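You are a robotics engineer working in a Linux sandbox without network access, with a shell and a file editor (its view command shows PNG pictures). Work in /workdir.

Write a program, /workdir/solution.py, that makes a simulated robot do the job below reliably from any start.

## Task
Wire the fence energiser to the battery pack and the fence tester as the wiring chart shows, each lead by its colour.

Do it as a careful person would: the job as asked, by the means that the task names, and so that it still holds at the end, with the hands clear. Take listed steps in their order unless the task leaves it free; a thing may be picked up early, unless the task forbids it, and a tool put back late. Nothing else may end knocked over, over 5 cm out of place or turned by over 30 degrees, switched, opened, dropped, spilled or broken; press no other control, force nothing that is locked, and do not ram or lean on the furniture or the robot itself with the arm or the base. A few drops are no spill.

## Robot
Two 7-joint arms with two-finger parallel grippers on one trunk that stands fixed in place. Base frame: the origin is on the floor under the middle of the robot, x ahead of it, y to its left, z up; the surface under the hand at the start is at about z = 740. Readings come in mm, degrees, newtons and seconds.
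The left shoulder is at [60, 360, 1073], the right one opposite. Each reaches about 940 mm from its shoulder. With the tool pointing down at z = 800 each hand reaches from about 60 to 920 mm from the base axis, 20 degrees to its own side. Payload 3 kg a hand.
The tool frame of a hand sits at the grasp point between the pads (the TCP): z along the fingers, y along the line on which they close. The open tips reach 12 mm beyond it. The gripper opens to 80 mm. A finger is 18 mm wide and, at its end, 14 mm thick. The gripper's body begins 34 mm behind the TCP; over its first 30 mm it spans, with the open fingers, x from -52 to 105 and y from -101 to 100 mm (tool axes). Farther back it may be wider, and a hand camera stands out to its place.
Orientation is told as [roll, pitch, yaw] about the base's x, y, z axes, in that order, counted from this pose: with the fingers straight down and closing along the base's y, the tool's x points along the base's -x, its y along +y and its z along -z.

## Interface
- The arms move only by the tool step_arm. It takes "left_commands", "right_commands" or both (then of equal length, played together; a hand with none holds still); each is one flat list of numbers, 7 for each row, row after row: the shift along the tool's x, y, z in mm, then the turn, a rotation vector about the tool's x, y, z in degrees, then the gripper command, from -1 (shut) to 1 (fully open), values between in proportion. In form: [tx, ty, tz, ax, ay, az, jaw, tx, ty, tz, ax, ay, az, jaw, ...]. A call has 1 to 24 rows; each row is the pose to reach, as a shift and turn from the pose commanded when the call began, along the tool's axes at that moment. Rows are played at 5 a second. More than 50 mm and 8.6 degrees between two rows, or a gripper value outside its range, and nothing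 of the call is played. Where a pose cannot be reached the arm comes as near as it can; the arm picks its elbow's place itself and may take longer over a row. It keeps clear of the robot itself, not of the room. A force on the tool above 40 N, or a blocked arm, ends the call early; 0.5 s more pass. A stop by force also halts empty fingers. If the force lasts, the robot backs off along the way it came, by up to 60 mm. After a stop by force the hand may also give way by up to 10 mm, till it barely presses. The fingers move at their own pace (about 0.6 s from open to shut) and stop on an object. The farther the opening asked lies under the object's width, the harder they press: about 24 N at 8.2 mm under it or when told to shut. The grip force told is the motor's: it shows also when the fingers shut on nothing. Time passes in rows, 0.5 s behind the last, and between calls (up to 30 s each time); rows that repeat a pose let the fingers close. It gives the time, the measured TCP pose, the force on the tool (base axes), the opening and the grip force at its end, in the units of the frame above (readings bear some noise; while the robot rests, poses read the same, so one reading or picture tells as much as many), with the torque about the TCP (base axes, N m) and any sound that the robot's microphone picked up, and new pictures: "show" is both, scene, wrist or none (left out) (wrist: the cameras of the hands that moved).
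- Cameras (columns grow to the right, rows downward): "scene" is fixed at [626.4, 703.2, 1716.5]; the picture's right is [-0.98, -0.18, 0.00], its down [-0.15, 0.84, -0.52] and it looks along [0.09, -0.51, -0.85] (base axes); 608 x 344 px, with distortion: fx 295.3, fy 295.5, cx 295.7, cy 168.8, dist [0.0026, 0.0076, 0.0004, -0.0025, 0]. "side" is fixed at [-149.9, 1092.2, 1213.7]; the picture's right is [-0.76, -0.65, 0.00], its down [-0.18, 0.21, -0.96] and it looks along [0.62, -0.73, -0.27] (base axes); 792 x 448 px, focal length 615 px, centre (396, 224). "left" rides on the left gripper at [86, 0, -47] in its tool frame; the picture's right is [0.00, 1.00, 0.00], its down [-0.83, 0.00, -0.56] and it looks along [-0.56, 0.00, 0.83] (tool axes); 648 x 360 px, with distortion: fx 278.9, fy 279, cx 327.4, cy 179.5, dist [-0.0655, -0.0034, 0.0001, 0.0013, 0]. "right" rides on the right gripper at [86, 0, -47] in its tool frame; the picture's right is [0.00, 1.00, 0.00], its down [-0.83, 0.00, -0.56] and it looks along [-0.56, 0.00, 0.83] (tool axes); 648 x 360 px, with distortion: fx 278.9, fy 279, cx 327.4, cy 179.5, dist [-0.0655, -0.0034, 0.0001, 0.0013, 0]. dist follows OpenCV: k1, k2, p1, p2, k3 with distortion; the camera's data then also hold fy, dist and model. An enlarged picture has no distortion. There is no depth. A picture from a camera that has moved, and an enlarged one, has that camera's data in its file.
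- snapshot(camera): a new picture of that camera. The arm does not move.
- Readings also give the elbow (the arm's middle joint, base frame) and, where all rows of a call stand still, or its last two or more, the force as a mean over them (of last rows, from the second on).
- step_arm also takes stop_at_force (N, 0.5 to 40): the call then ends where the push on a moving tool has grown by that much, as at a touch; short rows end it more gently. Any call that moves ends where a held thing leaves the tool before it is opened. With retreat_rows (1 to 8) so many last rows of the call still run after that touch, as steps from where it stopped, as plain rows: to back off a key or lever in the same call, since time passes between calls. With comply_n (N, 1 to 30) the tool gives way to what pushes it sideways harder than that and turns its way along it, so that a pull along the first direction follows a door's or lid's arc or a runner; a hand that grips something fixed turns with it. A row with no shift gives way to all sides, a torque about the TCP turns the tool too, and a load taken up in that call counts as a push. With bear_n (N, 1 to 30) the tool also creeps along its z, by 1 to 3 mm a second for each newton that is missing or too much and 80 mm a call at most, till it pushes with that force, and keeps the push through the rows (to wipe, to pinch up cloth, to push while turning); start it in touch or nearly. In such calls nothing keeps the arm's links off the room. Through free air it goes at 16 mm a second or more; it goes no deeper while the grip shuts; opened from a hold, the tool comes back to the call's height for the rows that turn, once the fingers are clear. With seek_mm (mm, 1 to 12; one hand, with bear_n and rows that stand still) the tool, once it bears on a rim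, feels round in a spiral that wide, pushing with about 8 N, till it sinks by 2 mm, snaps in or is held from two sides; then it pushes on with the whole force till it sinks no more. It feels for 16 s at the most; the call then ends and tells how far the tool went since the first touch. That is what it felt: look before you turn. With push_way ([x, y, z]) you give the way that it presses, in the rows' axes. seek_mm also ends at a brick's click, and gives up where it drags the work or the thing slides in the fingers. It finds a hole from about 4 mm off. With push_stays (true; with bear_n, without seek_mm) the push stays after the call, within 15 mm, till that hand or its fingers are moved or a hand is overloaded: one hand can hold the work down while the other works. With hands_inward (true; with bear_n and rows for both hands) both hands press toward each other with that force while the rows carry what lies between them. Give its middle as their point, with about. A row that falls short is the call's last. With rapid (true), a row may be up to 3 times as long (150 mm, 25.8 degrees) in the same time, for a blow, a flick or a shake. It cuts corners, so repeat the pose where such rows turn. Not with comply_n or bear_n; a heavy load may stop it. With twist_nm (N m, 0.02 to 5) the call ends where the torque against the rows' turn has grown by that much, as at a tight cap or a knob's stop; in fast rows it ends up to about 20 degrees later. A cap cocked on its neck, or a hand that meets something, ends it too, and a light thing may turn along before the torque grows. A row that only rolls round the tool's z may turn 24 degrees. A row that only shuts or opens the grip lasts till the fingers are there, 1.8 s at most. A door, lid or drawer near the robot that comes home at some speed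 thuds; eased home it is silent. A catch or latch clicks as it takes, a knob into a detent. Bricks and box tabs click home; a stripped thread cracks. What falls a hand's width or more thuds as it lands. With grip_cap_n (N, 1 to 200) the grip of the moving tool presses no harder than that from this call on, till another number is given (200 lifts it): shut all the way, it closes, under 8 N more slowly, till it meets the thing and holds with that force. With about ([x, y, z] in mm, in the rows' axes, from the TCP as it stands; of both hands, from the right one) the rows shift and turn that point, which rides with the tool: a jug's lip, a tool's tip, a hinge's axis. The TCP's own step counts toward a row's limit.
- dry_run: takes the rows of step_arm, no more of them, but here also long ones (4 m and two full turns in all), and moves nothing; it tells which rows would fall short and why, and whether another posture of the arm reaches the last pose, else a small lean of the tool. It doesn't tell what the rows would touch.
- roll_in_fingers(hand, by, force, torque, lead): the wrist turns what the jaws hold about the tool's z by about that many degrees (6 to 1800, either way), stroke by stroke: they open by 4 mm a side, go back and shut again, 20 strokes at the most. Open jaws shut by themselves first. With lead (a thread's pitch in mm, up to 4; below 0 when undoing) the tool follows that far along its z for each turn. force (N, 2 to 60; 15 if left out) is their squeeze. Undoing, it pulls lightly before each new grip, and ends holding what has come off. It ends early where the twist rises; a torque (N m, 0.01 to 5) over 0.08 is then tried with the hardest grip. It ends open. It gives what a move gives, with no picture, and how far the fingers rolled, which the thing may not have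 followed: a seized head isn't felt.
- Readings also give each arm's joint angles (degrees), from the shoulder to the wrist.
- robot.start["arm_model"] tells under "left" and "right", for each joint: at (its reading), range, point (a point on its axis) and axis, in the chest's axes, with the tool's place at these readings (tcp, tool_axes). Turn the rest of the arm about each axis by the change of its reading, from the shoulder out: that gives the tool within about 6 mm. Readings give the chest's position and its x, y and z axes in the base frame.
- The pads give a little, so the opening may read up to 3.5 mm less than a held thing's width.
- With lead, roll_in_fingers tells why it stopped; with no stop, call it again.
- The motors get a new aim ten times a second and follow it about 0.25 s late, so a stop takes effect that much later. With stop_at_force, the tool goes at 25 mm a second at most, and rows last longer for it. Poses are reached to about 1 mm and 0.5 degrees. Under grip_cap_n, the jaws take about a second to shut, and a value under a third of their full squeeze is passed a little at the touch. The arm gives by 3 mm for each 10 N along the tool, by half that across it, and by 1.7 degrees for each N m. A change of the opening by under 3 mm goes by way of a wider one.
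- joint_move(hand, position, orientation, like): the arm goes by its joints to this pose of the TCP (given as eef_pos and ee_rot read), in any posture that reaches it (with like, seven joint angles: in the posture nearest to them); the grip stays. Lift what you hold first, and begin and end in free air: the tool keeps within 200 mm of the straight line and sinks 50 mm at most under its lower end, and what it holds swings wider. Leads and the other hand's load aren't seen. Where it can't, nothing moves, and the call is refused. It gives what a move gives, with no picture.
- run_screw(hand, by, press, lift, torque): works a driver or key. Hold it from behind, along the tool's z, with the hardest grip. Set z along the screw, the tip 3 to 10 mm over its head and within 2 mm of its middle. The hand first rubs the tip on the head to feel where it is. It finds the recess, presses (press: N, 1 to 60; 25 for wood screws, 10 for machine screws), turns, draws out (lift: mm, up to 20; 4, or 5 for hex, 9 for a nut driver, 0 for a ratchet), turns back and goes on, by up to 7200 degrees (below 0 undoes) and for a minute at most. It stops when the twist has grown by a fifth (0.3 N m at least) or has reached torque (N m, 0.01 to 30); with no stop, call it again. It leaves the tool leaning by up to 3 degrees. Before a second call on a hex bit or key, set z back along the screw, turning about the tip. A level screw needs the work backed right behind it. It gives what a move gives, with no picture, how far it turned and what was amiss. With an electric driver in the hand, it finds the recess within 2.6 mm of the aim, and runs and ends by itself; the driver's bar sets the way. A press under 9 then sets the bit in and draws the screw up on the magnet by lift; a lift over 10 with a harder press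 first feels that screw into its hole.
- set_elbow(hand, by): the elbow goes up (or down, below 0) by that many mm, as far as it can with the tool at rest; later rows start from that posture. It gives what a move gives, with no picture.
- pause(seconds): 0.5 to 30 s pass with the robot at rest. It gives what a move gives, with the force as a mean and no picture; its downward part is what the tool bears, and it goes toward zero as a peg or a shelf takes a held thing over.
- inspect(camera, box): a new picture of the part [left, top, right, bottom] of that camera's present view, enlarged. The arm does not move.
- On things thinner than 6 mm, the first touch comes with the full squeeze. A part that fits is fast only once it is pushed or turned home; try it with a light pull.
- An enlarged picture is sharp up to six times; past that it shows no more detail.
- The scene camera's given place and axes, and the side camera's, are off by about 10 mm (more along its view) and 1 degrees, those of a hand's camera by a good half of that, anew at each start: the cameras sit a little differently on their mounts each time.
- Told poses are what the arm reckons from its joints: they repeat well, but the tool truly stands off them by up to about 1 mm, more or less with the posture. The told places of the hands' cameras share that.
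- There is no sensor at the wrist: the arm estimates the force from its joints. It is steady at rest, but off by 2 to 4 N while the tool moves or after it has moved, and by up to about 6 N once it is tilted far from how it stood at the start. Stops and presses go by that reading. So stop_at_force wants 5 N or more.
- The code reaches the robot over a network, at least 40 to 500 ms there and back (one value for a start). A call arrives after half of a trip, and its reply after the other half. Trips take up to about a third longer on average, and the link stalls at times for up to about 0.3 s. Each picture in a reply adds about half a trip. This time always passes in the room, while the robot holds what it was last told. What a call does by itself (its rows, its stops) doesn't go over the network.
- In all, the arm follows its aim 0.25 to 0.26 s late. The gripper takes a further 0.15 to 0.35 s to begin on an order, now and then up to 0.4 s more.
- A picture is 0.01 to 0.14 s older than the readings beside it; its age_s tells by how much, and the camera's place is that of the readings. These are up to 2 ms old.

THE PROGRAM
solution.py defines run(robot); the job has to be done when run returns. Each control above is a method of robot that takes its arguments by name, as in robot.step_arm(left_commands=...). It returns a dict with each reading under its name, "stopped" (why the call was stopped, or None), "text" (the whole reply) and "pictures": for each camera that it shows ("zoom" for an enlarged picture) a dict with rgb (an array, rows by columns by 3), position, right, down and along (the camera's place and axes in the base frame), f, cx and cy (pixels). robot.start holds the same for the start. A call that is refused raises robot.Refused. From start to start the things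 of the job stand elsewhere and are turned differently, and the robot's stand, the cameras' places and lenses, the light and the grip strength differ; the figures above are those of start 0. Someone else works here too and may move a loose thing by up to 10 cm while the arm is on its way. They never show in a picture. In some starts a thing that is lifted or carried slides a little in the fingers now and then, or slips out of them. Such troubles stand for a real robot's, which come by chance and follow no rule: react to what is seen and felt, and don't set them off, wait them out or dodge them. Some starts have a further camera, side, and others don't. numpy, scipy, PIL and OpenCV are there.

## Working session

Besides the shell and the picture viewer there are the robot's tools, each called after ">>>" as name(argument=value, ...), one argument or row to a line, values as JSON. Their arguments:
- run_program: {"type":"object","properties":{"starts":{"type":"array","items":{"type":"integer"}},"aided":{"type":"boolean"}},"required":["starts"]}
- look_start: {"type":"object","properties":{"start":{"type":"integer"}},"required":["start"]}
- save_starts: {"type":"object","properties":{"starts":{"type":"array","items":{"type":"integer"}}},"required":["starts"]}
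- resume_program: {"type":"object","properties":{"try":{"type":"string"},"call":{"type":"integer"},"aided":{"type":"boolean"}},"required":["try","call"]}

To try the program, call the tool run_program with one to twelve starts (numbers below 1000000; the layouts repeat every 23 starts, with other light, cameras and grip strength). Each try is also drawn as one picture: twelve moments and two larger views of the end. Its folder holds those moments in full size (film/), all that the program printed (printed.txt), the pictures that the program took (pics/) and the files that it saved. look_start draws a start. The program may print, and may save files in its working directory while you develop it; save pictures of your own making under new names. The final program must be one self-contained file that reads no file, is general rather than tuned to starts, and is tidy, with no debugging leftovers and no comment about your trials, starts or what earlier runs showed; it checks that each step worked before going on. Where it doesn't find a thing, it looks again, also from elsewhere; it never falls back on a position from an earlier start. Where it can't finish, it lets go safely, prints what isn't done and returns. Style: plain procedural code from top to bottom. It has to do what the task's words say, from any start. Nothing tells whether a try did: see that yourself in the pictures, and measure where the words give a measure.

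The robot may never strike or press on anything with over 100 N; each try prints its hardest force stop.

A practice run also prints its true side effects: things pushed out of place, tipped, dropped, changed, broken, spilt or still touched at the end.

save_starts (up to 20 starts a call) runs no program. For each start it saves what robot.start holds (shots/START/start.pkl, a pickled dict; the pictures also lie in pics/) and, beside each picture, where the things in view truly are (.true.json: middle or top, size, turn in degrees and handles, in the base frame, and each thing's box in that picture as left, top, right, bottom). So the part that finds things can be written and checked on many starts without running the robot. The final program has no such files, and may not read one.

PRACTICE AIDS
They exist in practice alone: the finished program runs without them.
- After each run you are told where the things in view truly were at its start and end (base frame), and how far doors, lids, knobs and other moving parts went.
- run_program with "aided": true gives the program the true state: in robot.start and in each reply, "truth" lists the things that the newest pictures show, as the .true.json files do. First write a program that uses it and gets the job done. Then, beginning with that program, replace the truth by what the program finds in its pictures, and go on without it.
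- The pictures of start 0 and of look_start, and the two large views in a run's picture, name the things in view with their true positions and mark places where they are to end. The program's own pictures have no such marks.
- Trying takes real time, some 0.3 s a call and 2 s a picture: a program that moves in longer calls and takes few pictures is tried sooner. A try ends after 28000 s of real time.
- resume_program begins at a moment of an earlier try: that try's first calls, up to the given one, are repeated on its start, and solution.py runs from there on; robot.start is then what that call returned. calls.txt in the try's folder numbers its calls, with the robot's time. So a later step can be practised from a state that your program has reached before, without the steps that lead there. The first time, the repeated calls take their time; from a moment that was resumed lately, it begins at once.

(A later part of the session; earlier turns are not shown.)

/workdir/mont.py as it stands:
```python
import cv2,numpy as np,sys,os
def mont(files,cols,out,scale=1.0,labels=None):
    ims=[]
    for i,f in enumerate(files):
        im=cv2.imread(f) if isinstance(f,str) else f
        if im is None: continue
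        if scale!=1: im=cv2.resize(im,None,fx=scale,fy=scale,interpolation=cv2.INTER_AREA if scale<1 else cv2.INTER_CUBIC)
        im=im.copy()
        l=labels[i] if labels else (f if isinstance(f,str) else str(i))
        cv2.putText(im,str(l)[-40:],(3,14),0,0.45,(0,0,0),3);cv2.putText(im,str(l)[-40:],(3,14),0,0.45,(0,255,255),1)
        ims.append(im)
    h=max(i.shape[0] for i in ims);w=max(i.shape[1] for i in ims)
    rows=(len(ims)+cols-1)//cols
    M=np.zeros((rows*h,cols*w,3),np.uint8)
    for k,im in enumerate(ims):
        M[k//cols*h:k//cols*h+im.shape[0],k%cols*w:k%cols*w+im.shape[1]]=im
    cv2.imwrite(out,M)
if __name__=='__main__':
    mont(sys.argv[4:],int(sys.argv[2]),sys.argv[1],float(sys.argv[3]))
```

View /workdir/v/c.png

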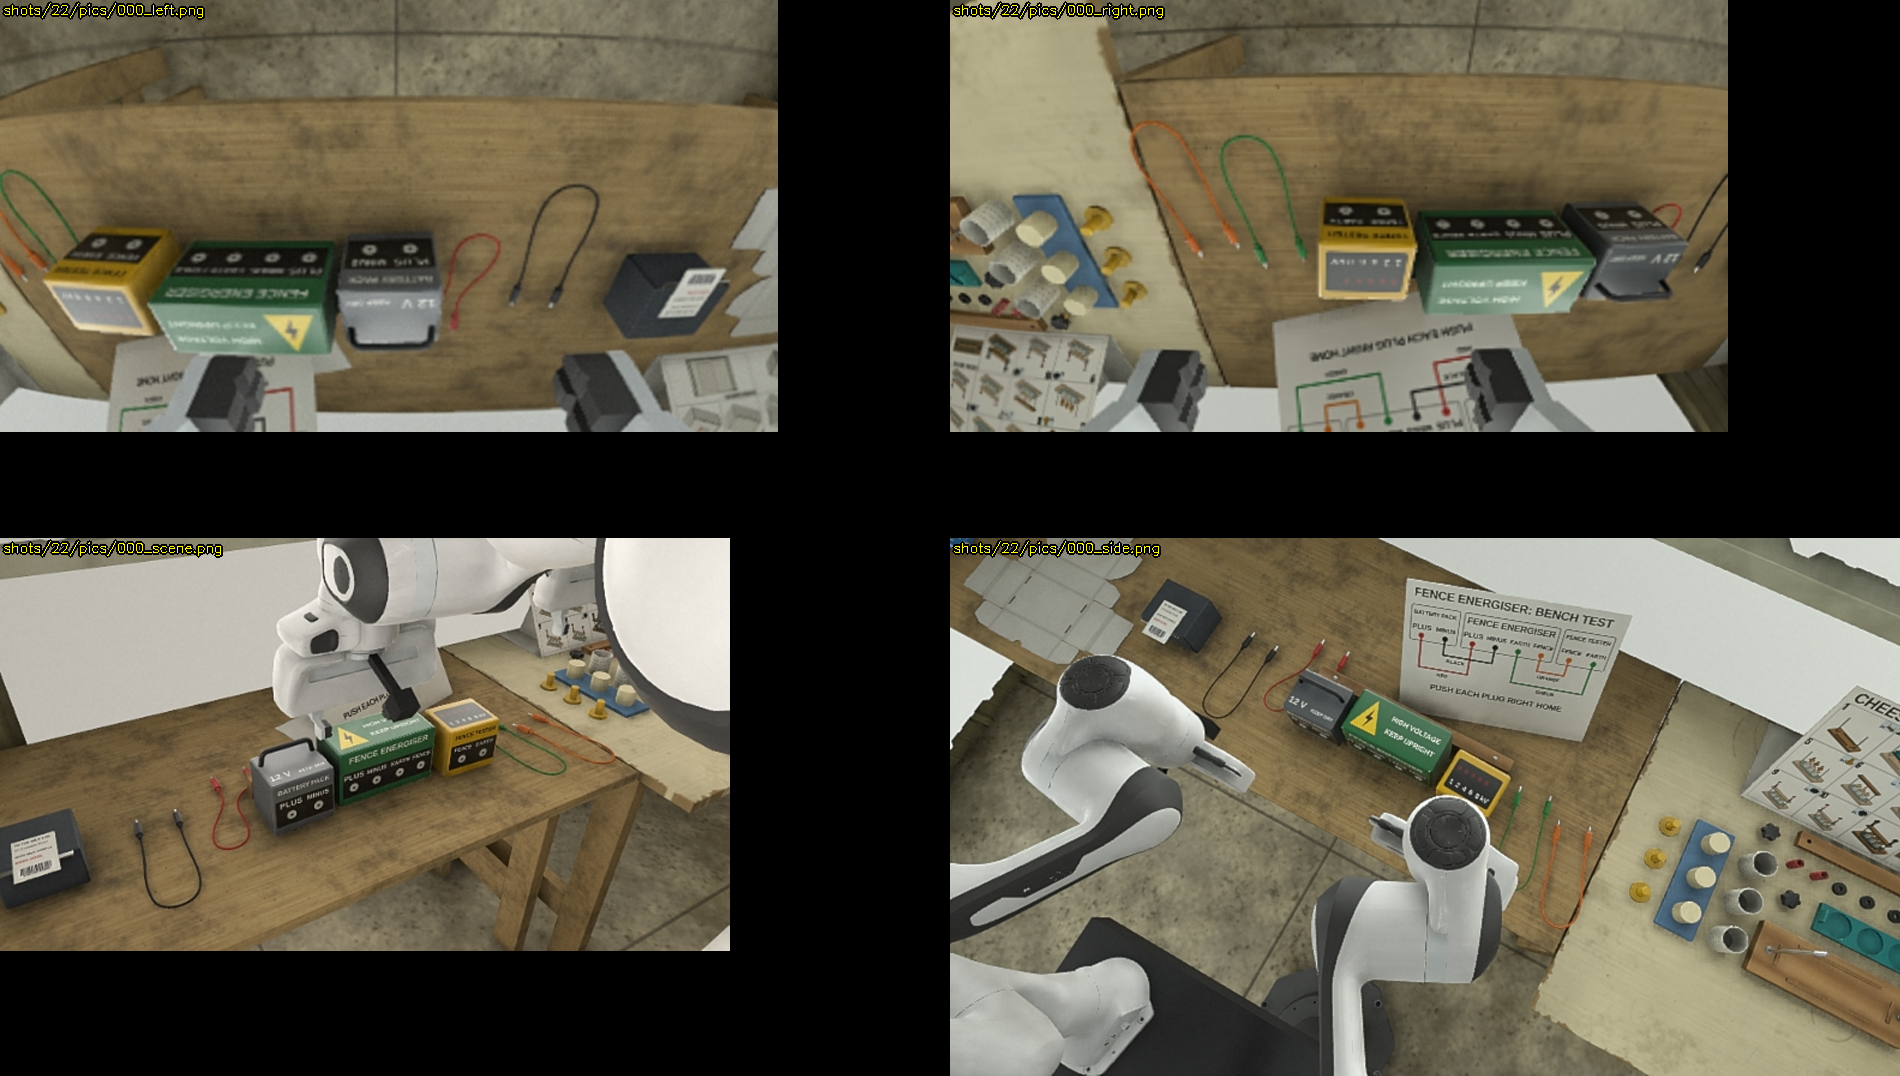

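```bash
cd /workdir; cat > dev/ik.py <<'E'
import numpy as np
from scipy.spatial.transform import Rotation as Rot
np.set_printoptions(precision=0,suppress=True,linewidth=200)
RANGE=np.array([[-164.0, 164.0], [-99.0, 99.0], [-164.0, 164.0], [6.0, 174.0], [-164.0, 164.0], [-33.0, 179.0], [-209.0, 119.0]])
def Rz(a): return Rot.from_euler('z',np.atleast_1d(a)[:,None]).as_matrix()
def Ry(a): return Rot.from_euler('y',np.atleast_1d(a)[:,None]).as_matrix()
def ori(yaw,tilt): return Rot.from_euler('ZY',[yaw,-tilt],degrees=True).as_matrix()@np.diag([1.,-1,-1])
def ik(hand,p,R,step=6):
    s=-1 if hand=='left' else 1
    sh=np.array([60,-360*s,1073.])
    q7=np.radians(np.arange(-207,119,step)); q7=np.r_[q7,q7]; br=np.repeat([1,-1],len(q7)//2)
    R6=R@Rz(-s*q7)
    W=p-sh-R6@[-88,0,207]
    a,b=np.hypot(82.5,316),np.hypot(82.5,384)
    c=((W**2).sum(1)-a*a-b*b)/(2*a*b)
    q4=np.arccos(np.clip(c,-1,1))+np.arctan2(82.5,316)+np.arctan2(82.5,384)
    v4=Ry(-q4)@[82.5,0,316]+[-82.5,0,384]
    v6=np.einsum('nji,nj->ni',R6,W)
    k=v4[:,2]/np.hypot(v6[:,0],v6[:,2])
    q6=np.arctan2(-v6[:,0],v6[:,2])+br*np.arccos(np.clip(k,-1,1))
    q6=(q6+np.pi/2)%(2*np.pi)-np.pi/2
    v5=np.einsum('nij,nj->ni',Ry(q6),v6)
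    q5=np.arctan2(v4[:,1],v4[:,0])-np.arctan2(v5[:,1],v5[:,0]); q5=(q5+np.pi)%(2*np.pi)-np.pi
    R3=R6@Ry(-q6)@Rz(-q5)@Ry(-q4)
    e=Rot.from_matrix(R3).as_euler('ZYZ')
    q=np.degrees(np.c_[s*e[:,0],e[:,1],s*e[:,2],q4,s*q5,q6,q7])
    ok=(abs(c)<1)&(abs(k)<1)&((q>RANGE[:,0])&(q<RANGE[:,1])).all(1)
    el=sh+R3@[82.5,0,316]
    return q[ok],el[ok],(W+sh)[ok]
if __name__=='__main__':
  for hand,p,yaw,tilt in [('left',[725,305,789],0,35),('left',[725,124,789],0,35),('right',[725,76,789],0,35),('right',[725,-105,789],0,35),('left',[660,480,755],-37,35),('left',[660,430,755],0,30),('left',[850,590,755],-35,40),('left',[660,450,755],60,35),('right',[650,-130,755],-37,35),('right',[680,-300,755],0,35),('right',[900,-300,755],37,42)]:
    q,el,W=ik(hand,np.array(p,float),ori(yaw,tilt),15)
    print(hand,p,yaw,tilt)
    m=el[:,2]>1050
    print(np.c_[q,el,W][m])
E
python dev/ik.py
```

```text
left [725, 305, 789] 0 35
[[ -51.   65.   56.  108. -118.   34. -102.  307.  554. 1164.  591.  391.  948.]
 [ -26.   48.   27.  104. -110.   13.  -87.  331.  453. 1231.  610.  393.  961.]
 [  -5.   45.    2.  100. -111.   -1.  -72.  340.  379. 1240.  629.  389.  974.]
 [   5.   46.   -8.   96. -120.   -6.  -57.  343.  348. 1235.  646.  379.  986.]
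 [   8.   47.  -11.   93. -132.   -8.  -42.  345.  334. 1230.  660.  364.  996.]
 [  10.   48.  -11.   90. -146.  -10.  -27.  347.  326. 1225.  670.  345. 1004.]
 [  10.   48.   -9.   88. -160.  -10.  -12.  348.  321. 1222.  677.  323. 1008.]
 [  12.   48.   -3.   88.  156.  -10.   33.  346.  305. 1222.  667.  257. 1001.]
 [  13.   48.   -1.   90.  142.   -9.   48.  343.  299. 1224.  655.  240.  992.]
 [  15.   47.   -2.   94.  129.   -8.   63.  339.  290. 1227.  639.  227.  981.]
 [  20.   47.   -7.   97.  117.   -5.   78.  333.  273. 1230.  621.  219.  969.]
 [  32.   48.  -20.  102.  110.    2.   93.  319.  234. 1227.  602.  217.  956.]
 [  53.   58.  -45.  106.  112.   19.  108.  286.  156. 1191.  584.  221.  943.]
 [   5.   44.    7.  115.   33.  -17. -207.  337.  327. 1243.  542.  265.  914.]
 [   8.   44.    1.  117.   19.  -17. -192.  335.  321. 1245.  536.  287.  909.]
 [  11.   43.   -5.  118.    5.  -16. -177.  334.  315. 1246.  534.  310.  908.]
 [  13.   44.  -11.  118.   -9.  -16. -162.  333.  310. 1245.  538.  332.  911.]
 [  16.   44.  -16.  117.  -24.  -17. -147.  333.  305. 1243.  546.  353.  916.]
 [  19.   46.  -22.  115.  -38.  -17. -132.  334.  298. 1239.  558.  370.  925.]
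 [  22.   47.  -27.  112.  -51.  -19. -117.  336.  290. 1234.  574.  383.  936.]
 [  26.   50.  -34.  108.  -62.  -21. -102.  337.  275. 1224.  591.  391.  948.]
 [  34.   56.  -44.  104.  -70.  -27.  -87.  337.  245. 1202.  610.  393.  961.]
 [ -10.   50.   29.  106.   68.  -25.  108.  351.  372. 1221.  584.  221.  943.]]
left [725, 124, 789] 0 35
[[ -40.   88.   73.  103. -128.   61. -102.  354.  502. 1062.  591.  210.  948.]
 [ -18.   56.   41.  100. -105.   32.  -87.  359.  400. 1198.  610.  212.  961.]
 [  48.   66.  -47.   75. -122.  -26.  -12.  312.  168. 1151.  677.  142. 1008.]
 [  44.   63.  -37.   71. -143.  -23.    3.  320.  181. 1157.  678.  119. 1009.]
 [  40.   62.  -28.   69. -162.  -22.   18.  324.  188. 1158.  675.   97. 1007.]
 [  33.   60.  -10.   69.  159.  -22.   48.  330.  200. 1163.  655.   59.  992.]
 [  29.   59.   -1.   72.  139.  -24.   63.  334.  209. 1167.  639.   46.  981.]
 [  23.   58.   10.   76.  118.  -27.   78.  341.  225. 1171.  621.   38.  969.]
 [  54.   56.  -29.  100.   70.    1. -207.  269.  138. 1190.  542.   84.  914.]
 [  48.   52.  -22.  104.   49.   -4. -192.  284.  162. 1205.  536.  106.  909.]
 [  45.   51.  -21.  107.   32.   -6. -177.  289.  174. 1212.  534.  129.  908.]
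 [  43.   50.  -22.  108.   15.   -7. -162.  293.  182. 1216.  538.  151.  911.]
 [  42.   50.  -23.  109.   -1.   -7. -147.  297.  189. 1219.  546.  172.  916.]
 [  41.   49.  -25.  108.  -18.   -7. -132.  301.  197. 1221.  558.  189.  925.]
 [  39.   49.  -25.  106.  -35.   -6. -117.  306.  206. 1223.  574.  202.  936.]
 [  35.   49.  -23.  103.  -52.   -4. -102.  313.  220. 1225.  591.  210.  948.]
 [  24.   47.  -11.  100.  -75.    3.  -87.  327.  257. 1230.  610.  212.  961.]]
right [725, 76, 789] 0 35
[[  73.   77.  -51.   78.   52.   22. -162.  213.  -72. 1095.  538.   49.  911.]
 [  65.   68.  -38.   81.   24.   15. -147.  241.  -95. 1131.  546.   28.  916.]
 [  58.   63.  -29.   82.    1.   13. -132.  263. -116. 1151.  558.   11.  925.]
 [  49.   60.  -20.   81.  -22.   15. -117.  285. -142. 1163.  574.   -2.  936.]
 [  36.   58.   -4.   78.  -49.   21. -102.  315. -180. 1169.  591.  -10.  948.]]
right [725, -105, 789] 0 35
[[  79.   80.  -62.   98.  100.   28. -207.  191.  -61. 1090.  542.  -65.  914.]
 [ -38.   89.   74.  102. -128.   63. -102.  359. -490. 1054.  591. -191.  948.]
 [ -16.   57.   41.   98. -104.   33.  -87.  362. -390. 1194.  610. -193.  961.]
 [  53.   71.  -55.   72. -113.  -31.  -12.  304. -151. 1129.  677. -123. 1008.]
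 [  47.   67.  -42.   68. -137.  -26.    3.  315. -168. 1142.  678. -100. 1009.]
 [  43.   65.  -32.   65. -158.  -25.   18.  321. -178. 1146.  675.  -78. 1007.]
 [  35.   62.  -11.   65.  160.  -25.   48.  329. -193. 1151.  655.  -40.  992.]
 [  30.   61.    0.   68.  139.  -26.   63.  334. -202. 1155.  639.  -27.  981.]
 [  22.   61.   14.   72.  116.  -30.   78.  344. -222. 1158.  621.  -19.  969.]
 [  65.   63.  -41.   98.   80.    9. -207.  241. -103. 1163.  542.  -65.  914.]
 [  53.   55.  -26.  102.   54.   -1. -192.  272. -143. 1195.  536.  -87.  909.]
 [  49.   53.  -24.  105.   35.   -4. -177.  281. -159. 1204.  534. -110.  908.]
 [  46.   52.  -23.  107.   18.   -5. -162.  287. -169. 1210.  538. -132.  911.]
 [  45.   51.  -24.  107.    1.   -6. -147.  292. -178. 1215.  546. -153.  916.]
 [  43.   50.  -25.  107.  -16.   -5. -132.  297. -188. 1218.  558. -170.  925.]
 [  40.   50.  -25.  105.  -33.   -4. -117.  303. -199. 1220.  574. -183.  936.]
 [  36.   49.  -21.  102.  -52.   -2. -102.  312. -216. 1223.  591. -191.  948.]
 [  22.   47.   -6.   98.  -76.    7.  -87.  330. -261. 1228.  610. -193.  961.]]
left [660, 480, 755] -37 35
[[ -40.   60.   18.   85. -142.  -28. -102.  317.  540. 1165.  605.  629.  914.]
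 [ -45.   62.   28.   83. -161.  -27.  -87.  309.  554. 1157.  621.  619.  927.]
 [ -53.   67.   46.   83.  162.  -27.  -57.  297.  574. 1141.  641.  587.  952.]
 [ -57.   71.   55.   85.  142.  -28.  -42.  289.  585. 1131.  643.  566.  962.]
 [ -61.   77.   65.   89.  121.  -33.  -27.  278.  601. 1109.  641.  545.  970.]
 [  46.   75.  -66.  117.  122.   75.   63.  333.  187. 1122.  544.  469.  947.]
 [ -70.   64.   46.  117.  -57.    7. -207.  223.  630. 1159.  490.  558.  880.]
 [ -44.   46.   34.  117.   58.    7.   63.  290.  518. 1243.  544.  469.  947.]
 [ -52.   50.   41.  120.   38.    2.   78.  276.  550. 1229.  525.  474.  935.]
 [ -56.   52.   42.  121.   19.    0.   93.  266.  568. 1218.  509.  484.  922.]
 [ -59.   54.   42.  122.    0.   -0.  108.  258.  582. 1209.  497.  498.  909.]]
left [660, 430, 755] 0 30
[[ -72.   70.   58.  117. -118.   33. -117.  225.  634. 1138.  522.  508.  914.]
 [ -53.   53.   38.  113. -115.   15. -102.  276.  562. 1211.  541.  516.  925.]
 [ -37.   47.   21.  109. -119.    3.  -87.  305.  505. 1234.  560.  518.  937.]
 [ -27.   45.   12.  106. -128.   -2.  -72.  318.  473. 1238.  580.  514.  948.]
 [ -22.   45.    8.  103. -140.   -5.  -57.  326.  454. 1237.  598.  504.  958.]
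 [ -19.   45.    7.  100. -152.   -6.  -42.  331.  441. 1236.  613.  489.  967.]
 [ -12.   45.    9.  100.  154.   -6.   18.  338.  404. 1239.  629.  403.  976.]
 [  -9.   44.    8.  102.  141.   -5.   33.  337.  392. 1243.  620.  382.  971.]
 [  -4.   43.    4.  105.  130.   -2.   48.  336.  373. 1247.  607.  365.  964.]
 [   5.   42.   -5.  109.  120.    2.   63.  333.  341. 1251.  591.  352.  954.]
 [  24.   45.  -24.  113.  115.   13.   78.  327.  280. 1243.  572.  344.  943.]
 [  47.   58.  -49.  116.  118.   31.   93.  307.  184. 1194.  553.  342.  932.]
 [  64.   82.  -66.  120.  126.   52.  108.  268.  108. 1085.  533.  346.  921.]
 [ -20.   43.   16.  127.   15.  -19. -207.  325.  433. 1250.  489.  390.  895.]
 [ -16.   42.    9.  127.    1.  -19. -192.  326.  423. 1252.  482.  412.  891.]
 [ -12.   42.    2.  127.  -13.  -19. -177.  328.  413. 1252.  480.  435.  890.]
 [  -7.   43.   -6.  126.  -27.  -20. -162.  331.  402. 1250.  484.  457.  892.]
 [  -2.   44.  -13.  123.  -41.  -21. -147.  335.  389. 1246.  493.  478.  897.]
 [   4.   46.  -21.  120.  -52.  -24. -132.  341.  370. 1239.  506.  495.  905.]
 [  13.   50.  -32.  117.  -62.  -29. -117.  349.  339. 1224.  522.  508.  914.]
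 [ -41.   56.   46.  116.   62.  -30.   93.  321.  506. 1204.  553.  342.  932.]
 [ -34.   50.   37.  120.   54.  -24.  108.  324.  476. 1227.  533.  346.  921.]]
left [850, 590, 755] -35 40
[[ -32.   73.   20.   60.   30.   33.   93.  351.  507. 1092.  688.  596.  911.]
 [ -44.   79.   41.   61.   -3.   30.  108.  330.  544. 1069.  676.  610.  896.]]
left [660, 450, 755] 60 35
[[ -61.   67.   61.  116. -115.   70.  -57.  273.  592. 1161.  556.  418.  952.]
 [  37.   72.  -55.   84. -145.  -30.   48.  352.  223. 1126.  681.  356.  958.]
 [  24.   62.  -26.   83.  157.  -29.   93.  361.  265. 1156.  675.  300.  922.]
 [  17.   59.  -14.   85.  137.  -32.  108.  364.  285. 1165.  662.  286.  909.]
 [  52.   65.  -48.  117.   55.    9. -147.  300.  154. 1155.  529.  319.  882.]
 [  47.   59.  -44.  120.   34.    4. -132.  310.  180. 1183.  520.  338.  891.]
 [  43.   56.  -43.  122.   15.    2. -117.  315.  199. 1199.  516.  358.  902.]
 [  40.   54.  -43.  122.   -4.    2. -102.  319.  217. 1212.  519.  377.  914.]
 [  36.   51.  -42.  121.  -23.    3.  -87.  322.  236. 1223.  526.  394.  927.]
 [  31.   48.  -39.  119.  -42.    6.  -72.  326.  262. 1235.  539.  408.  940.]
 [  18.   43.  -26.  116.  -65.   14.  -57.  328.  313. 1254.  556.  418.  952.]]
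right [650, -130, 755] -37 35
[[ -29.   74.   65.  109. -115.   78.  -57.  370. -449. 1124.  542. -141.  952.]
 [  81.   69.  -52.  111.   46.   18. -132.  172.  -60. 1137.  477.  -82.  891.]
 [  75.   62.  -47.  114.   24.   12. -117.  198.  -81. 1172.  482. -101.  902.]
 [  70.   57.  -43.  115.    3.   11. -102.  217. -101. 1195.  491. -118.  914.]
 [  64.   53.  -40.  114.  -17.   12.  -87.  236. -123. 1213.  505. -131.  927.]
 [  55.   48.  -32.  112.  -38.   15.  -72.  259. -154. 1231.  523. -139.  940.]
 [  34.   43.  -11.  109.  -65.   26.  -57.  296. -218. 1248.  542. -141.  952.]]
right [680, -300, 755] 0 35
[[ -61.   77.   63.  116. -130.   45. -102.  278. -601. 1105.  546. -386.  914.]
 [ -47.   59.   48.  113. -126.   29.  -87.  311. -535. 1188.  565. -388.  927.]
 [ -29.   49.   30.  110. -126.   16.  -72.  328. -463. 1228.  584. -384.  940.]
 [ -14.   45.   15.  106. -132.    8.  -57.  336. -408. 1240.  601. -374.  952.]
 [  -4.   44.    4.  103. -140.    3.  -42.  339. -371. 1242.  615. -359.  962.]
 [   3.   45.   -2.  101. -150.    1.  -27.  340. -346. 1240.  625. -340.  970.]
 [   8.   45.   -5.   99. -162.   -1.  -12.  340. -326. 1237.  632. -318.  974.]
 [  20.   46.  -11.   99.  162.   -1.   33.  333. -276. 1232.  622. -252.  967.]
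 [  25.   47.  -15.  101.  150.    1.   48.  327. -257. 1230.  610. -235.  958.]
 [  32.   48.  -20.  103.  140.    3.   63.  318. -233. 1227.  594. -222.  947.]
 [  41.   50.  -29.  106.  132.    8.   78.  305. -200. 1218.  576. -214.  935.]
 [  53.   57.  -41.  110.  126.   17.   93.  281. -153. 1195.  557. -212.  922.]
 [  67.   69.  -55.  113.  126.   29.  108.  244.  -99. 1141.  539. -216.  909.]
 [  -1.   47.   14.  122.   31.  -27. -207.  345. -347. 1231.  497. -260.  880.]
 [   5.   46.    5.  123.   19.  -25. -192.  341. -327. 1236.  491. -282.  875.]
 [  12.   45.   -4.  124.    6.  -24. -177.  338. -309. 1237.  489. -305.  874.]
 [  17.   46.  -13.  124.   -6.  -24. -162.  336. -293. 1235.  493. -327.  877.]
 [  23.   47.  -21.  123.  -19.  -25. -147.  334. -275. 1230.  501. -348.  882.]
 [  29.   50.  -30.  122.  -31.  -27. -132.  332. -257. 1222.  513. -365.  891.]
 [  35.   54.  -38.  119.  -41.  -29. -117.  329. -234. 1208.  529. -378.  902.]]
right [900, -300, 755] 37 42
[[  26.   83.  -46.   56.  106.   45.   93.  374. -272. 1058.  734. -315.  906.]
 [  10.   74.  -12.   56.   74.   30.   93.  384. -320. 1084.  734. -315.  906.]
 [  -9.   74.   21.   61.   29.   17.  108.  386. -383. 1085.  723. -329.  891.]]
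```

```bash
cd /workdir; cat > dev/base.py <<'E'
import math, json, pickle
import cv2
import numpy as np
from scipy.spatial.transform import Rotation as Rot

DOWN = np.diag([-1.0, 1.0, -1.0])
S = {}
CMD = {}
JAW = {'left':80,'right':80}
SIDE={'left':1,'right':-1}

def note(r):
    S['r'] = r
    return r

def pose(hand):
    r = S['r']
    return np.array(r[hand + '_eef_pos'], float), Rot.from_euler('xyz', r[hand + '_ee_rot'], degrees=True).as_matrix() @ DOWN

def ori(yaw, tilt, roll=0.0):
    return Rot.from_euler('ZYX', [yaw, -tilt, roll], degrees=True).as_matrix() @ np.diag([1.,-1,-1])

def rows_to(hand, p, R, jaw, step=45.0, turn=8.0):
    p0, R0 = CMD.get(hand) or pose(hand)
    d = R0.T @ (np.asarray(p, float) - p0)
    w = Rot.from_matrix(R0.T @ R).as_rotvec(degrees=True)
    n = max(1, math.ceil(np.linalg.norm(d) / step), math.ceil(np.linalg.norm(w) / turn))
    return [[*(d * k / n), *(w * k / n), jaw / 40 - 1] for k in range(1, n + 1)]

def log(hand,p):
    r=S['r']
    print(hand, 't', r['time'], 'to', np.round(p, 1), 'at', r[hand + '_eef_pos'], r[hand + '_ee_rot'], 'F', r[hand + '_contact_force'], 'w', r[hand + '_width'], r[hand+'_finger_force'], r['stopped'], r.get('heard'), r[hand + '_joint angles'])

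def move(robot, hand, p, R=None, jaw=None, step=45.0, hold=0, **kw):
    if R is None: R = (CMD.get(hand) or pose(hand))[1]
    if jaw is not None: JAW[hand] = jaw
    while True:
        rows = rows_to(hand, p, R, JAW[hand], step)
        rows += [rows[-1]] * hold
        r = note(robot.step_arm(**{hand + '_commands': [float(v) for row in rows[:24] for v in row]}, **kw))
        CMD[hand]=(np.array(p,float),R) if not r['stopped'] and np.linalg.norm(pose(hand)[0]-p)<3 else pose(hand)
        if len(rows) <= 24 or r['stopped']:
            break
    log(hand,p)
    return r

def jmove(robot,hand,p,R,like=None):
    kw={'like':like} if like else {}
    r=note(robot.joint_move(hand=hand,position=[float(v) for v in p],orientation=Rot.from_matrix(R@DOWN).as_euler('xyz',degrees=True).tolist(),**kw))
    CMD[hand]=(np.array(p,float),R)
    log(hand,p)
    return r
E
cat > dev/e5.py <<'E'
def run(robot):
    note(robot.start)
    out=[('start',None,robot.start)]
    for hand,y0,y1 in (('left',300,450),('right',-30,-210)):
        s=SIDE[hand]
        jmove(robot,hand,[680,y1,940],ori(90*s,10),[-40,35,45,110,-40,50,-90])
        out.append(('turn',hand,dict(S['r'],**robot.snapshot(camera=hand))))
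        out.append(('front',hand,move(robot,hand,[600,y0,860],ori(0,50),hold=1,show='wrist')))
        out.append(('far',hand,move(robot,hand,[790,y1,950],ori(0,34),hold=1,show='wrist')))
        out.append(('near',hand,move(robot,hand,[590,y1,950],ori(0,34),hold=1,show='wrist')))
    pickle.dump(out,open('data.pkl','wb'))
E
cat dev/base.py dev/e5.py > solution.py
```

```text
(no output)
```

>>> run_program(
  starts=[0,14,22,4],
  aided=true,
)

```text
start 0: the program ran to its end; ended at 23 s after 10 calls; force stops 0; side effects: none; picture: runs/008_start0/film.png
truly, at the start (base frame, mm): red lead middle [761.0, 380.0, 743.0]; red plug middle [866.0, 436.0, 746.0], turned -70.0 degrees; red plug middle [889.0, 372.0, 746.0], turned -70.0 degrees; black lead middle [601.0, 591.0, 743.0]; black plug middle [716.0, 546.0, 746.0], turned -127.0 degrees; black plug middle [675.0, 491.0, 746.0], turned -127.0 degrees; green lead middle [752.0, -232.0, 744.0]; green plug middle [865.0, -185.0, 746.0], turned -81.0 degrees; green plug middle [876.0, -252.0, 746.0], turned -81.0 degrees; orange lead middle [657.0, -276.0, 743.0]; orange plug middle [762.0, -210.0, 746.0], turned -74.0 degrees; orange plug middle [781.0, -275.0, 746.0], turned -74.0 degrees; fence tester middle [795.0, -80.0, 795.0], turned -90.0 degrees; battery pack middle [795.0, 280.0, 811.0], turned -90.0 degrees; fence energiser middle [795.0, 100.0, 800.0], turned -90.0 degrees
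truly, at the end (base frame, mm): red lead middle [761.0, 380.0, 743.0]; red plug middle [866.0, 436.0, 746.0], turned -70.0 degrees; red plug middle [889.0, 372.0, 746.0], turned -70.0 degrees; black lead middle [601.0, 591.0, 743.0]; black plug middle [716.0, 546.0, 746.0], turned -127.0 degrees; black plug middle [675.0, 491.0, 746.0], turned -127.0 degrees; green lead middle [752.0, -232.0, 744.0]; green plug middle [865.0, -185.0, 746.0], turned -81.0 degrees; green plug middle [876.0, -252.0, 746.0], turned -81.0 degrees; orange lead middle [657.0, -276.0, 743.0]; orange plug middle [762.0, -210.0, 746.0], turned -74.0 degrees; orange plug middle [781.0, -275.0, 746.0], turned -74.0 degrees; fence tester middle [795.0, -80.0, 795.0], turned -90.0 degrees; battery pack middle [795.0, 280.0, 811.0], turned -90.0 degrees; label middle [788.0, 695.0, 815.0], turned -90.0 degrees; label feeder middle [826.0, 695.0, 777.0], turned -90.0 degrees
left t 2.8 to [680 450 940] at [680.1, 450.2, 940.3] [0.0, 9.9, -90.1] F [-1.7, -2.0, 1.0] w 80.0 0.0 None None [-41.9, 27.3, 39.4, 108.4, -33.8, 54.0, -74.8]
left t 6.5 to [600 300 860] at [600.2, 299.6, 859.9] [0.2, 50.1, -179.9] F [1.3, -0.4, 0.9] w 80.0 0.0 None None [-36.5, 22.7, 39.7, 134.0, -156.2, 24.8, -32.2]
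left t 9.4 to [790 450 950] at [789.7, 450.8, 949.5] [0.2, 34.0, -179.9] F [-0.3, -0.6, 0.6] w 80.0 0.0 None None [-55.0, 46.1, 51.7, 102.1, -66.4, 22.9, -146.1]
left t 11.4 to [590 450 950] at [590.3, 450.1, 949.7] [0.2, 34.1, -179.8] F [0.4, 1.1, 1.0] w 80.0 0.0 None None [-80.9, 15.8, 59.5, 141.0, -71.5, -1.0, -134.3]
right t 14.3 to [ 680 -210  940] at [680.5, -210.0, 939.7] [0.0, 9.9, 90.2] F [1.5, 1.6, 1.7] w 80.0 0.0 None None [-7.3, 27.6, 26.0, 102.8, -25.4, 57.6, -59.0]
right t 18.0 to [600 -30 860] at [600.0, -29.6, 860.1] [0.3, 49.9, -179.8] F [1.1, 1.4, 1.8] w 80.0 0.0 None None [16.3, 28.5, 17.5, 119.4, -114.6, 32.9, -46.5]
right t 20.5 to [ 790 -210  950] at [789.9, -210.1, 950.0] [-0.2, 34.1, -179.8] F [0.0, 0.3, 2.5] w 80.0 0.0 None None [-13.2, 35.3, 25.8, 100.7, -56.1, 19.9, -127.2]
right t 22.4 to [ 590 -210  950] at [589.9, -209.6, 949.8] [-0.2, 34.1, -179.8] F [2.0, 1.5, 1.7] w 80.0 0.1 None None [-10.2, 6.8, 19.4, 137.9, -75.7, 6.9, -98.3]

start 14: the program ran to its end; ended at 20 s after 10 calls; force stops 0; side effects: none; picture: runs/008_start14/film.png
truly, at the start (base frame, mm): red lead middle [755.0, 564.0, 743.0]; red plug middle [878.0, 566.0, 746.0], turned -105.0 degrees; red plug middle [861.0, 500.0, 746.0], turned -105.0 degrees; black lead middle [677.0, 627.0, 744.0]; black plug middle [801.0, 637.0, 746.0], turned -101.0 degrees; black plug middle [787.0, 571.0, 746.0], turned -102.0 degrees; green lead middle [570.0, -98.0, 741.0]; green plug middle [690.0, -67.0, 746.0], turned -91.0 degrees; green plug middle [688.0, -134.0, 746.0], turned -91.0 degrees; orange lead middle [751.0, -149.0, 743.0]; orange plug middle [874.0, -110.0, 746.0], turned -114.0 degrees; orange plug middle [847.0, -172.0, 746.0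], turned -114.0 degrees; battery pack middle [761.0, 383.0, 811.0], turned -88.0 degrees; cheese mould middle [745.0, -584.0, 768.0], turned -90.0 degrees; goat cheese middle [755.0, -490.0, 771.0], turned -90.0 degrees; fence energiser middle [784.0, 201.0, 800.0], turned -91.0 degrees
truly, at the end (base frame, mm): red lead middle [755.0, 564.0, 743.0]; red plug middle [878.0, 566.0, 746.0], turned -105.0 degrees; red plug middle [861.0, 500.0, 746.0], turned -105.0 degrees; black lead middle [677.0, 627.0, 744.0]; black plug middle [801.0, 637.0, 746.0], turned -101.0 degrees; black plug middle [787.0, 571.0, 746.0], turned -102.0 degrees; green lead middle [570.0, -98.0, 741.0]; green plug middle [690.0, -67.0, 746.0], turned -91.0 degrees; green plug middle [688.0, -134.0, 746.0], turned -91.0 degrees; orange lead middle [751.0, -149.0, 743.0]; orange plug middle [874.0, -110.0, 746.0], turned -114.0 degrees; orange plug middle [847.0, -172.0, 746.0], turned -114.0 degrees; battery pack middle [761.0, 383.0, 811.0], turned -88.0 degrees; follower middle [755.0, -400.0, 760.0], turned -90.0 degrees; fence tester middle [795.0, 20.0, 795.0], turned -90.0 degrees; fence energiser middle [784.0, 201.0, 800.0], turned -91.0 degrees
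left t 2.3 to [680 450 940] at [679.9, 449.8, 939.5] [0.1, 10.0, -90.1] F [0.2, -0.5, 1.0] w 80.0 0.0 None None [-41.9, 27.2, 39.4, 108.5, -34.0, 53.8, -74.7]
left t 5.7 to [600 300 860] at [600.0, 299.3, 860.2] [0.4, 50.1, -179.6] F [-0.8, 3.5, -0.7] w 80.0 0.0 None None [-36.8, 22.7, 40.0, 134.0, -156.0, 24.8, -32.3]
left t 8.6 to [790 450 950] at [789.8, 450.8, 950.4] [0.3, 34.1, -179.7] F [-0.4, 0.5, -2.0] w 80.0 0.0 None None [-54.9, 45.9, 51.6, 102.1, -66.1, 22.8, -146.1]
left t 10.3 to [590 450 950] at [590.1, 450.5, 949.9] [-0.2, 34.0, 179.8] F [0.0, 0.8, -2.4] w 80.0 0.1 None None [-80.9, 15.5, 59.5, 141.1, -71.0, -0.9, -135.0]
right t 12.7 to [ 680 -210  940] at [680.2, -209.8, 939.7] [0.1, 10.1, 89.9] F [0.5, -1.1, 0.2] w 80.0 0.1 None None [-6.8, 27.5, 25.5, 102.7, -25.3, 57.9, -58.7]
right t 16.2 to [600 -30 860] at [599.9, -29.6, 859.8] [-0.1, 49.9, 180.0] F [3.4, 1.4, -1.9] w 80.0 0.1 None None [14.9, 28.8, 19.0, 119.5, -115.1, 33.3, -46.4]
right t 18.5 to [ 790 -210  950] at [790.3, -210.5, 950.5] [-0.3, 34.0, -179.9] F [1.9, 0.9, -2.2] w 80.0 0.1 None None [-13.0, 35.2, 25.5, 100.7, -55.3, 19.8, -127.8]
right t 20.3 to [ 590 -210  950] at [590.0, -210.6, 950.0] [-0.3, 34.0, -179.9] F [2.6, 1.2, -0.1] w 80.0 0.2 None None [-9.8, 6.7, 18.8, 138.0, -74.9, 6.6, -99.1]

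start 22: the program ran to its end; ended at 22 s after 10 calls; force stops 0; side effects: none; picture: runs/008_start22/film.png
truly, at the start (base frame, mm): red lead middle [815.0, 389.0, 743.0]; red plug middle [920.0, 388.0, 746.0], turned -89.0 degrees; red plug middle [921.0, 320.0, 746.0], turned -89.0 degrees; black lead middle [738.0, 519.0, 743.0]; black plug middle [859.0, 546.0, 746.0], turned -94.0 degrees; black plug middle [855.0, 478.0, 746.0], turned -94.0 degrees; green lead middle [706.0, -237.0, 743.0]; green plug middle [817.0, -183.0, 746.0], turned -80.0 degrees; green plug middle [829.0, -249.0, 746.0], turned -80.0 degrees; orange lead middle [683.0, -356.0, 743.0]; orange plug middle [788.0, -291.0, 746.0], turned -74.0 degrees; orange plug middle [807.0, -356.0, 746.0], turned -74.0 degrees; battery pack middle [781.0, 282.0, 811.0], turned -89.0 degrees; fence tester middle [772.0, -88.0, 795.0], turned -93.0 degrees; fence energiser middle [795.0, 100.0, 800.0], turned -90.0 degrees
truly, at the end (base frame, mm): red lead middle [815.0, 389.0, 743.0]; red plug middle [920.0, 388.0, 746.0], turned -89.0 degrees; red plug middle [921.0, 320.0, 746.0], turned -89.0 degrees; black lead middle [738.0, 519.0, 743.0]; black plug middle [859.0, 546.0, 746.0], turned -94.0 degrees; black plug middle [855.0, 478.0, 746.0], turned -94.0 degrees; green lead middle [706.0, -237.0, 743.0]; green plug middle [817.0, -183.0, 746.0], turned -80.0 degrees; green plug middle [829.0, -249.0, 746.0], turned -80.0 degrees; orange lead middle [683.0, -356.0, 743.0]; orange plug middle [788.0, -291.0, 746.0], turned -74.0 degrees; orange plug middle [807.0, -356.0, 746.0], turned -74.0 degrees; fence tester middle [772.0, -88.0, 795.0], turned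 -93.0 degrees; battery pack middle [781.0, 282.0, 811.0], turned -89.0 degrees; label middle [788.0, 695.0, 815.0], turned -90.0 degrees; label feeder middle [826.0, 695.0, 777.0], turned -90.0 degrees
left t 2.8 to [680 450 940] at [679.4, 449.9, 940.0] [-0.1, 10.2, -89.9] F [-0.2, -1.8, 0.2] w 79.9 0.1 None None [-33.0, 24.5, 29.2, 109.0, -28.2, 51.8, -77.9]
left t 6.3 to [600 300 860] at [600.2, 299.8, 860.4] [-0.2, 49.9, 179.7] F [-1.0, -0.1, -3.4] w 79.9 0.0 None None [-25.1, 20.0, 29.1, 133.2, -158.8, 22.7, -25.6]
left t 9.4 to [790 450 950] at [789.9, 450.3, 950.1] [0.2, 33.8, -179.8] F [-1.7, -0.4, -2.7] w 79.9 0.1 None None [-53.8, 45.0, 50.2, 102.2, -64.4, 22.3, -146.9]
left t 11.3 to [590 450 950] at [590.1, 449.7, 949.9] [0.1, 33.9, -179.8] F [-0.7, -1.0, -2.4] w 79.9 0.0 None None [-78.8, 14.2, 57.7, 141.9, -66.4, -2.0, -138.3]
right t 14.1 to [ 680 -210  940] at [679.9, -210.2, 939.9] [-0.1, 10.0, 90.1] F [-0.2, -1.2, -1.6] w 79.9 0.0 None None [-7.4, 27.5, 26.1, 102.9, -25.5, 57.6, -58.8]
right t 17.6 to [600 -30 860] at [600.1, -29.6, 860.3] [0.1, 50.1, -179.9] F [0.3, 0.0, -2.0] w 79.9 0.0 None None [16.2, 28.5, 17.7, 119.4, -115.0, 33.0, -46.0]
right t 20.0 to [ 790 -210  950] at [789.6, -209.7, 950.4] [0.0, 34.1, -179.8] F [0.3, -0.5, -1.4] w 79.9 0.1 None None [-12.9, 35.1, 25.5, 100.8, -56.0, 19.9, -127.1]
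right t 21.8 to [ 590 -210  950] at [590.1, -210.0, 950.0] [0.0, 34.1, -179.8] F [1.2, 1.2, -2.2] w 79.9 0.0 None None [-9.9, 6.8, 19.1, 137.9, -75.4, 7.0, -98.6]

start 4: the program ran to its end; ended at 23 s after 10 calls; force stops 0; side effects: none; picture: runs/008_start4/film.png
truly, at the start (base frame, mm): red lead middle [810.0, 470.0, 743.0]; red plug middle [925.0, 428.0, 746.0], turned -126.0 degrees; red plug middle [887.0, 371.0, 746.0], turned -127.0 degrees; black lead middle [745.0, 483.0, 745.0]; black plug middle [868.0, 491.0, 747.0], turned -100.0 degrees; black plug middle [854.0, 426.0, 747.0], turned -102.0 degrees; green lead middle [800.0, -208.0, 745.0]; green plug middle [917.0, -188.0, 746.0], turned -101.0 degrees; green plug middle [918.0, -257.0, 746.0], turned -98.0 degrees; orange lead middle [728.0, -193.0, 743.0]; orange plug middle [852.0, -208.0, 746.0], turned -109.0 degrees; orange plug middle [824.0, -268.0, 746.0], turned -110.0 degrees; battery pack middle [777.0, 285.0, 811.0], turned -84.0 degrees; fence tester middle [795.0, -80.0, 795.0], turned -90.0 degrees; fence energiser middle [795.0, 100.0, 800.0], turned -90.0 degrees
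truly, at the end (base frame, mm): red lead middle [810.0, 470.0, 743.0]; red plug middle [925.0, 428.0, 746.0], turned -126.0 degrees; red plug middle [887.0, 371.0, 746.0], turned -127.0 degrees; black lead middle [745.0, 483.0, 745.0]; black plug middle [868.0, 491.0, 747.0], turned -100.0 degrees; black plug middle [854.0, 426.0, 747.0], turned -102.0 degrees; green lead middle [800.0, -208.0, 745.0]; green plug middle [917.0, -188.0, 746.0], turned -101.0 degrees; green plug middle [918.0, -257.0, 746.0], turned -98.0 degrees; orange lead middle [728.0, -193.0, 743.0]; orange plug middle [852.0, -208.0, 746.0], turned -109.0 degrees; orange plug middle [824.0, -268.0, 746.0], turned -110.0 degrees; fence tester middle [795.0, -80.0, 795.0], turned -90.0 degrees; battery pack middle [777.0, 285.0, 811.0], turned -84.0 degrees; label middle [788.0, 695.0, 815.0], turned -90.0 degrees; label feeder middle [826.0, 695.0, 777.0], turned -90.0 degrees
left t 2.6 to [680 450 940] at [679.9, 450.3, 939.8] [-0.2, 9.8, -90.0] F [0.5, -0.3, 0.6] w 80.1 0.1 None None [-32.7, 24.5, 28.8, 108.8, -27.5, 51.9, -78.5]
left t 6.4 to [600 300 860] at [600.2, 299.4, 859.8] [-0.2, 50.0, 179.8] F [-0.3, -1.3, 1.0] w 80.1 0.0 None None [-24.6, 20.0, 28.7, 133.2, -159.0, 22.9, -25.3]
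left t 9.6 to [790 450 950] at [789.9, 450.3, 950.4] [0.1, 34.0, -180.0] F [-0.8, -0.9, 1.6] w 80.1 0.0 None None [-53.7, 44.8, 50.0, 102.3, -64.2, 21.9, -147.1]
left t 11.6 to [590 450 950] at [590.1, 449.9, 950.1] [0.1, 34.1, 180.0] F [-1.4, -0.3, -1.3] w 80.1 0.1 None None [-79.1, 14.5, 57.7, 141.6, -68.3, -2.0, -136.9]
right t 14.6 to [ 680 -210  940] at [680.1, -209.6, 939.9] [0.1, 9.9, 90.1] F [-0.8, -0.6, 0.4] w 80.1 0.1 None None [-7.3, 27.6, 26.1, 102.7, -25.3, 57.8, -58.9]
right t 18.4 to [600 -30 860] at [599.4, -30.2, 860.6] [0.2, 50.0, -179.7] F [1.8, 0.2, 1.9] w 80.1 0.0 None None [16.2, 28.4, 17.6, 119.5, -115.0, 32.8, -46.2]
right t 20.9 to [ 790 -210  950] at [789.5, -209.7, 950.2] [0.0, 33.8, -179.9] F [1.7, 0.9, 2.5] w 80.1 0.1 None None [-12.9, 35.2, 25.6, 100.7, -55.5, 20.3, -127.4]
right t 22.9 to [ 590 -210  950] at [589.7, -209.9, 950.2] [0.0, 33.8, -179.9] F [1.3, 0.6, 1.8] w 80.1 0.1 None None [-10.2, 6.7, 19.5, 138.1, -74.2, 7.2, -99.6]
```

```bash
cd /workdir; ls -la --time-style=full-iso runs/008*/film.png runs/008_start0; python mont.py v/a.png 4 0.75 $(ls runs/008_start{0,22}/pics/*.png | grep -v 000_)
```

```text
-rw-r--r-- 1 agent agent 1172974 1970-01-01 00:00:00.000000000 +0000 runs/008_start0/film.png
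-rw-r--r-- 1 agent agent 1140866 1970-01-01 00:00:00.000000000 +0000 runs/008_start14/film.png
-rw-r--r-- 1 agent agent  913783 1970-01-01 00:00:00.000000000 +0000 runs/008_start22/film.png
-rw-r--r-- 1 agent agent 1080980 1970-01-01 00:00:00.000000000 +0000 runs/008_start4/film.png

runs/008_start0:
total 9708
drwxr-xr-x  4 agent agent    4096 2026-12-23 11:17:35.185843863 +0000 .
drwxr-xr-x 11 agent agent    4096 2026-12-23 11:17:13.197843059 +0000 ..
-rw-r--r--  1 agent agent     181 1970-01-01 00:00:00.000000000 +0000 calls.txt
-rw-r--r--  1 agent agent 8735094 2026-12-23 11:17:30.453843690 +0000 data.pkl
drwxr-xr-x  2 agent agent    4096 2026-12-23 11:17:35.173843863 +0000 film
-rw-r--r--  1 agent agent 1172974 1970-01-01 00:00:00.000000000 +0000 film.png
drwxr-xr-x  2 agent agent    4096 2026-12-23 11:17:30.437843690 +0000 pics
-rw-r--r--  1 agent agent    1296 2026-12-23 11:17:30.449843690 +0000 printed.txt
-rw-r--r--  1 agent agent    2694 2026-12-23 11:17:12.562997376 +0000 solution.py
```

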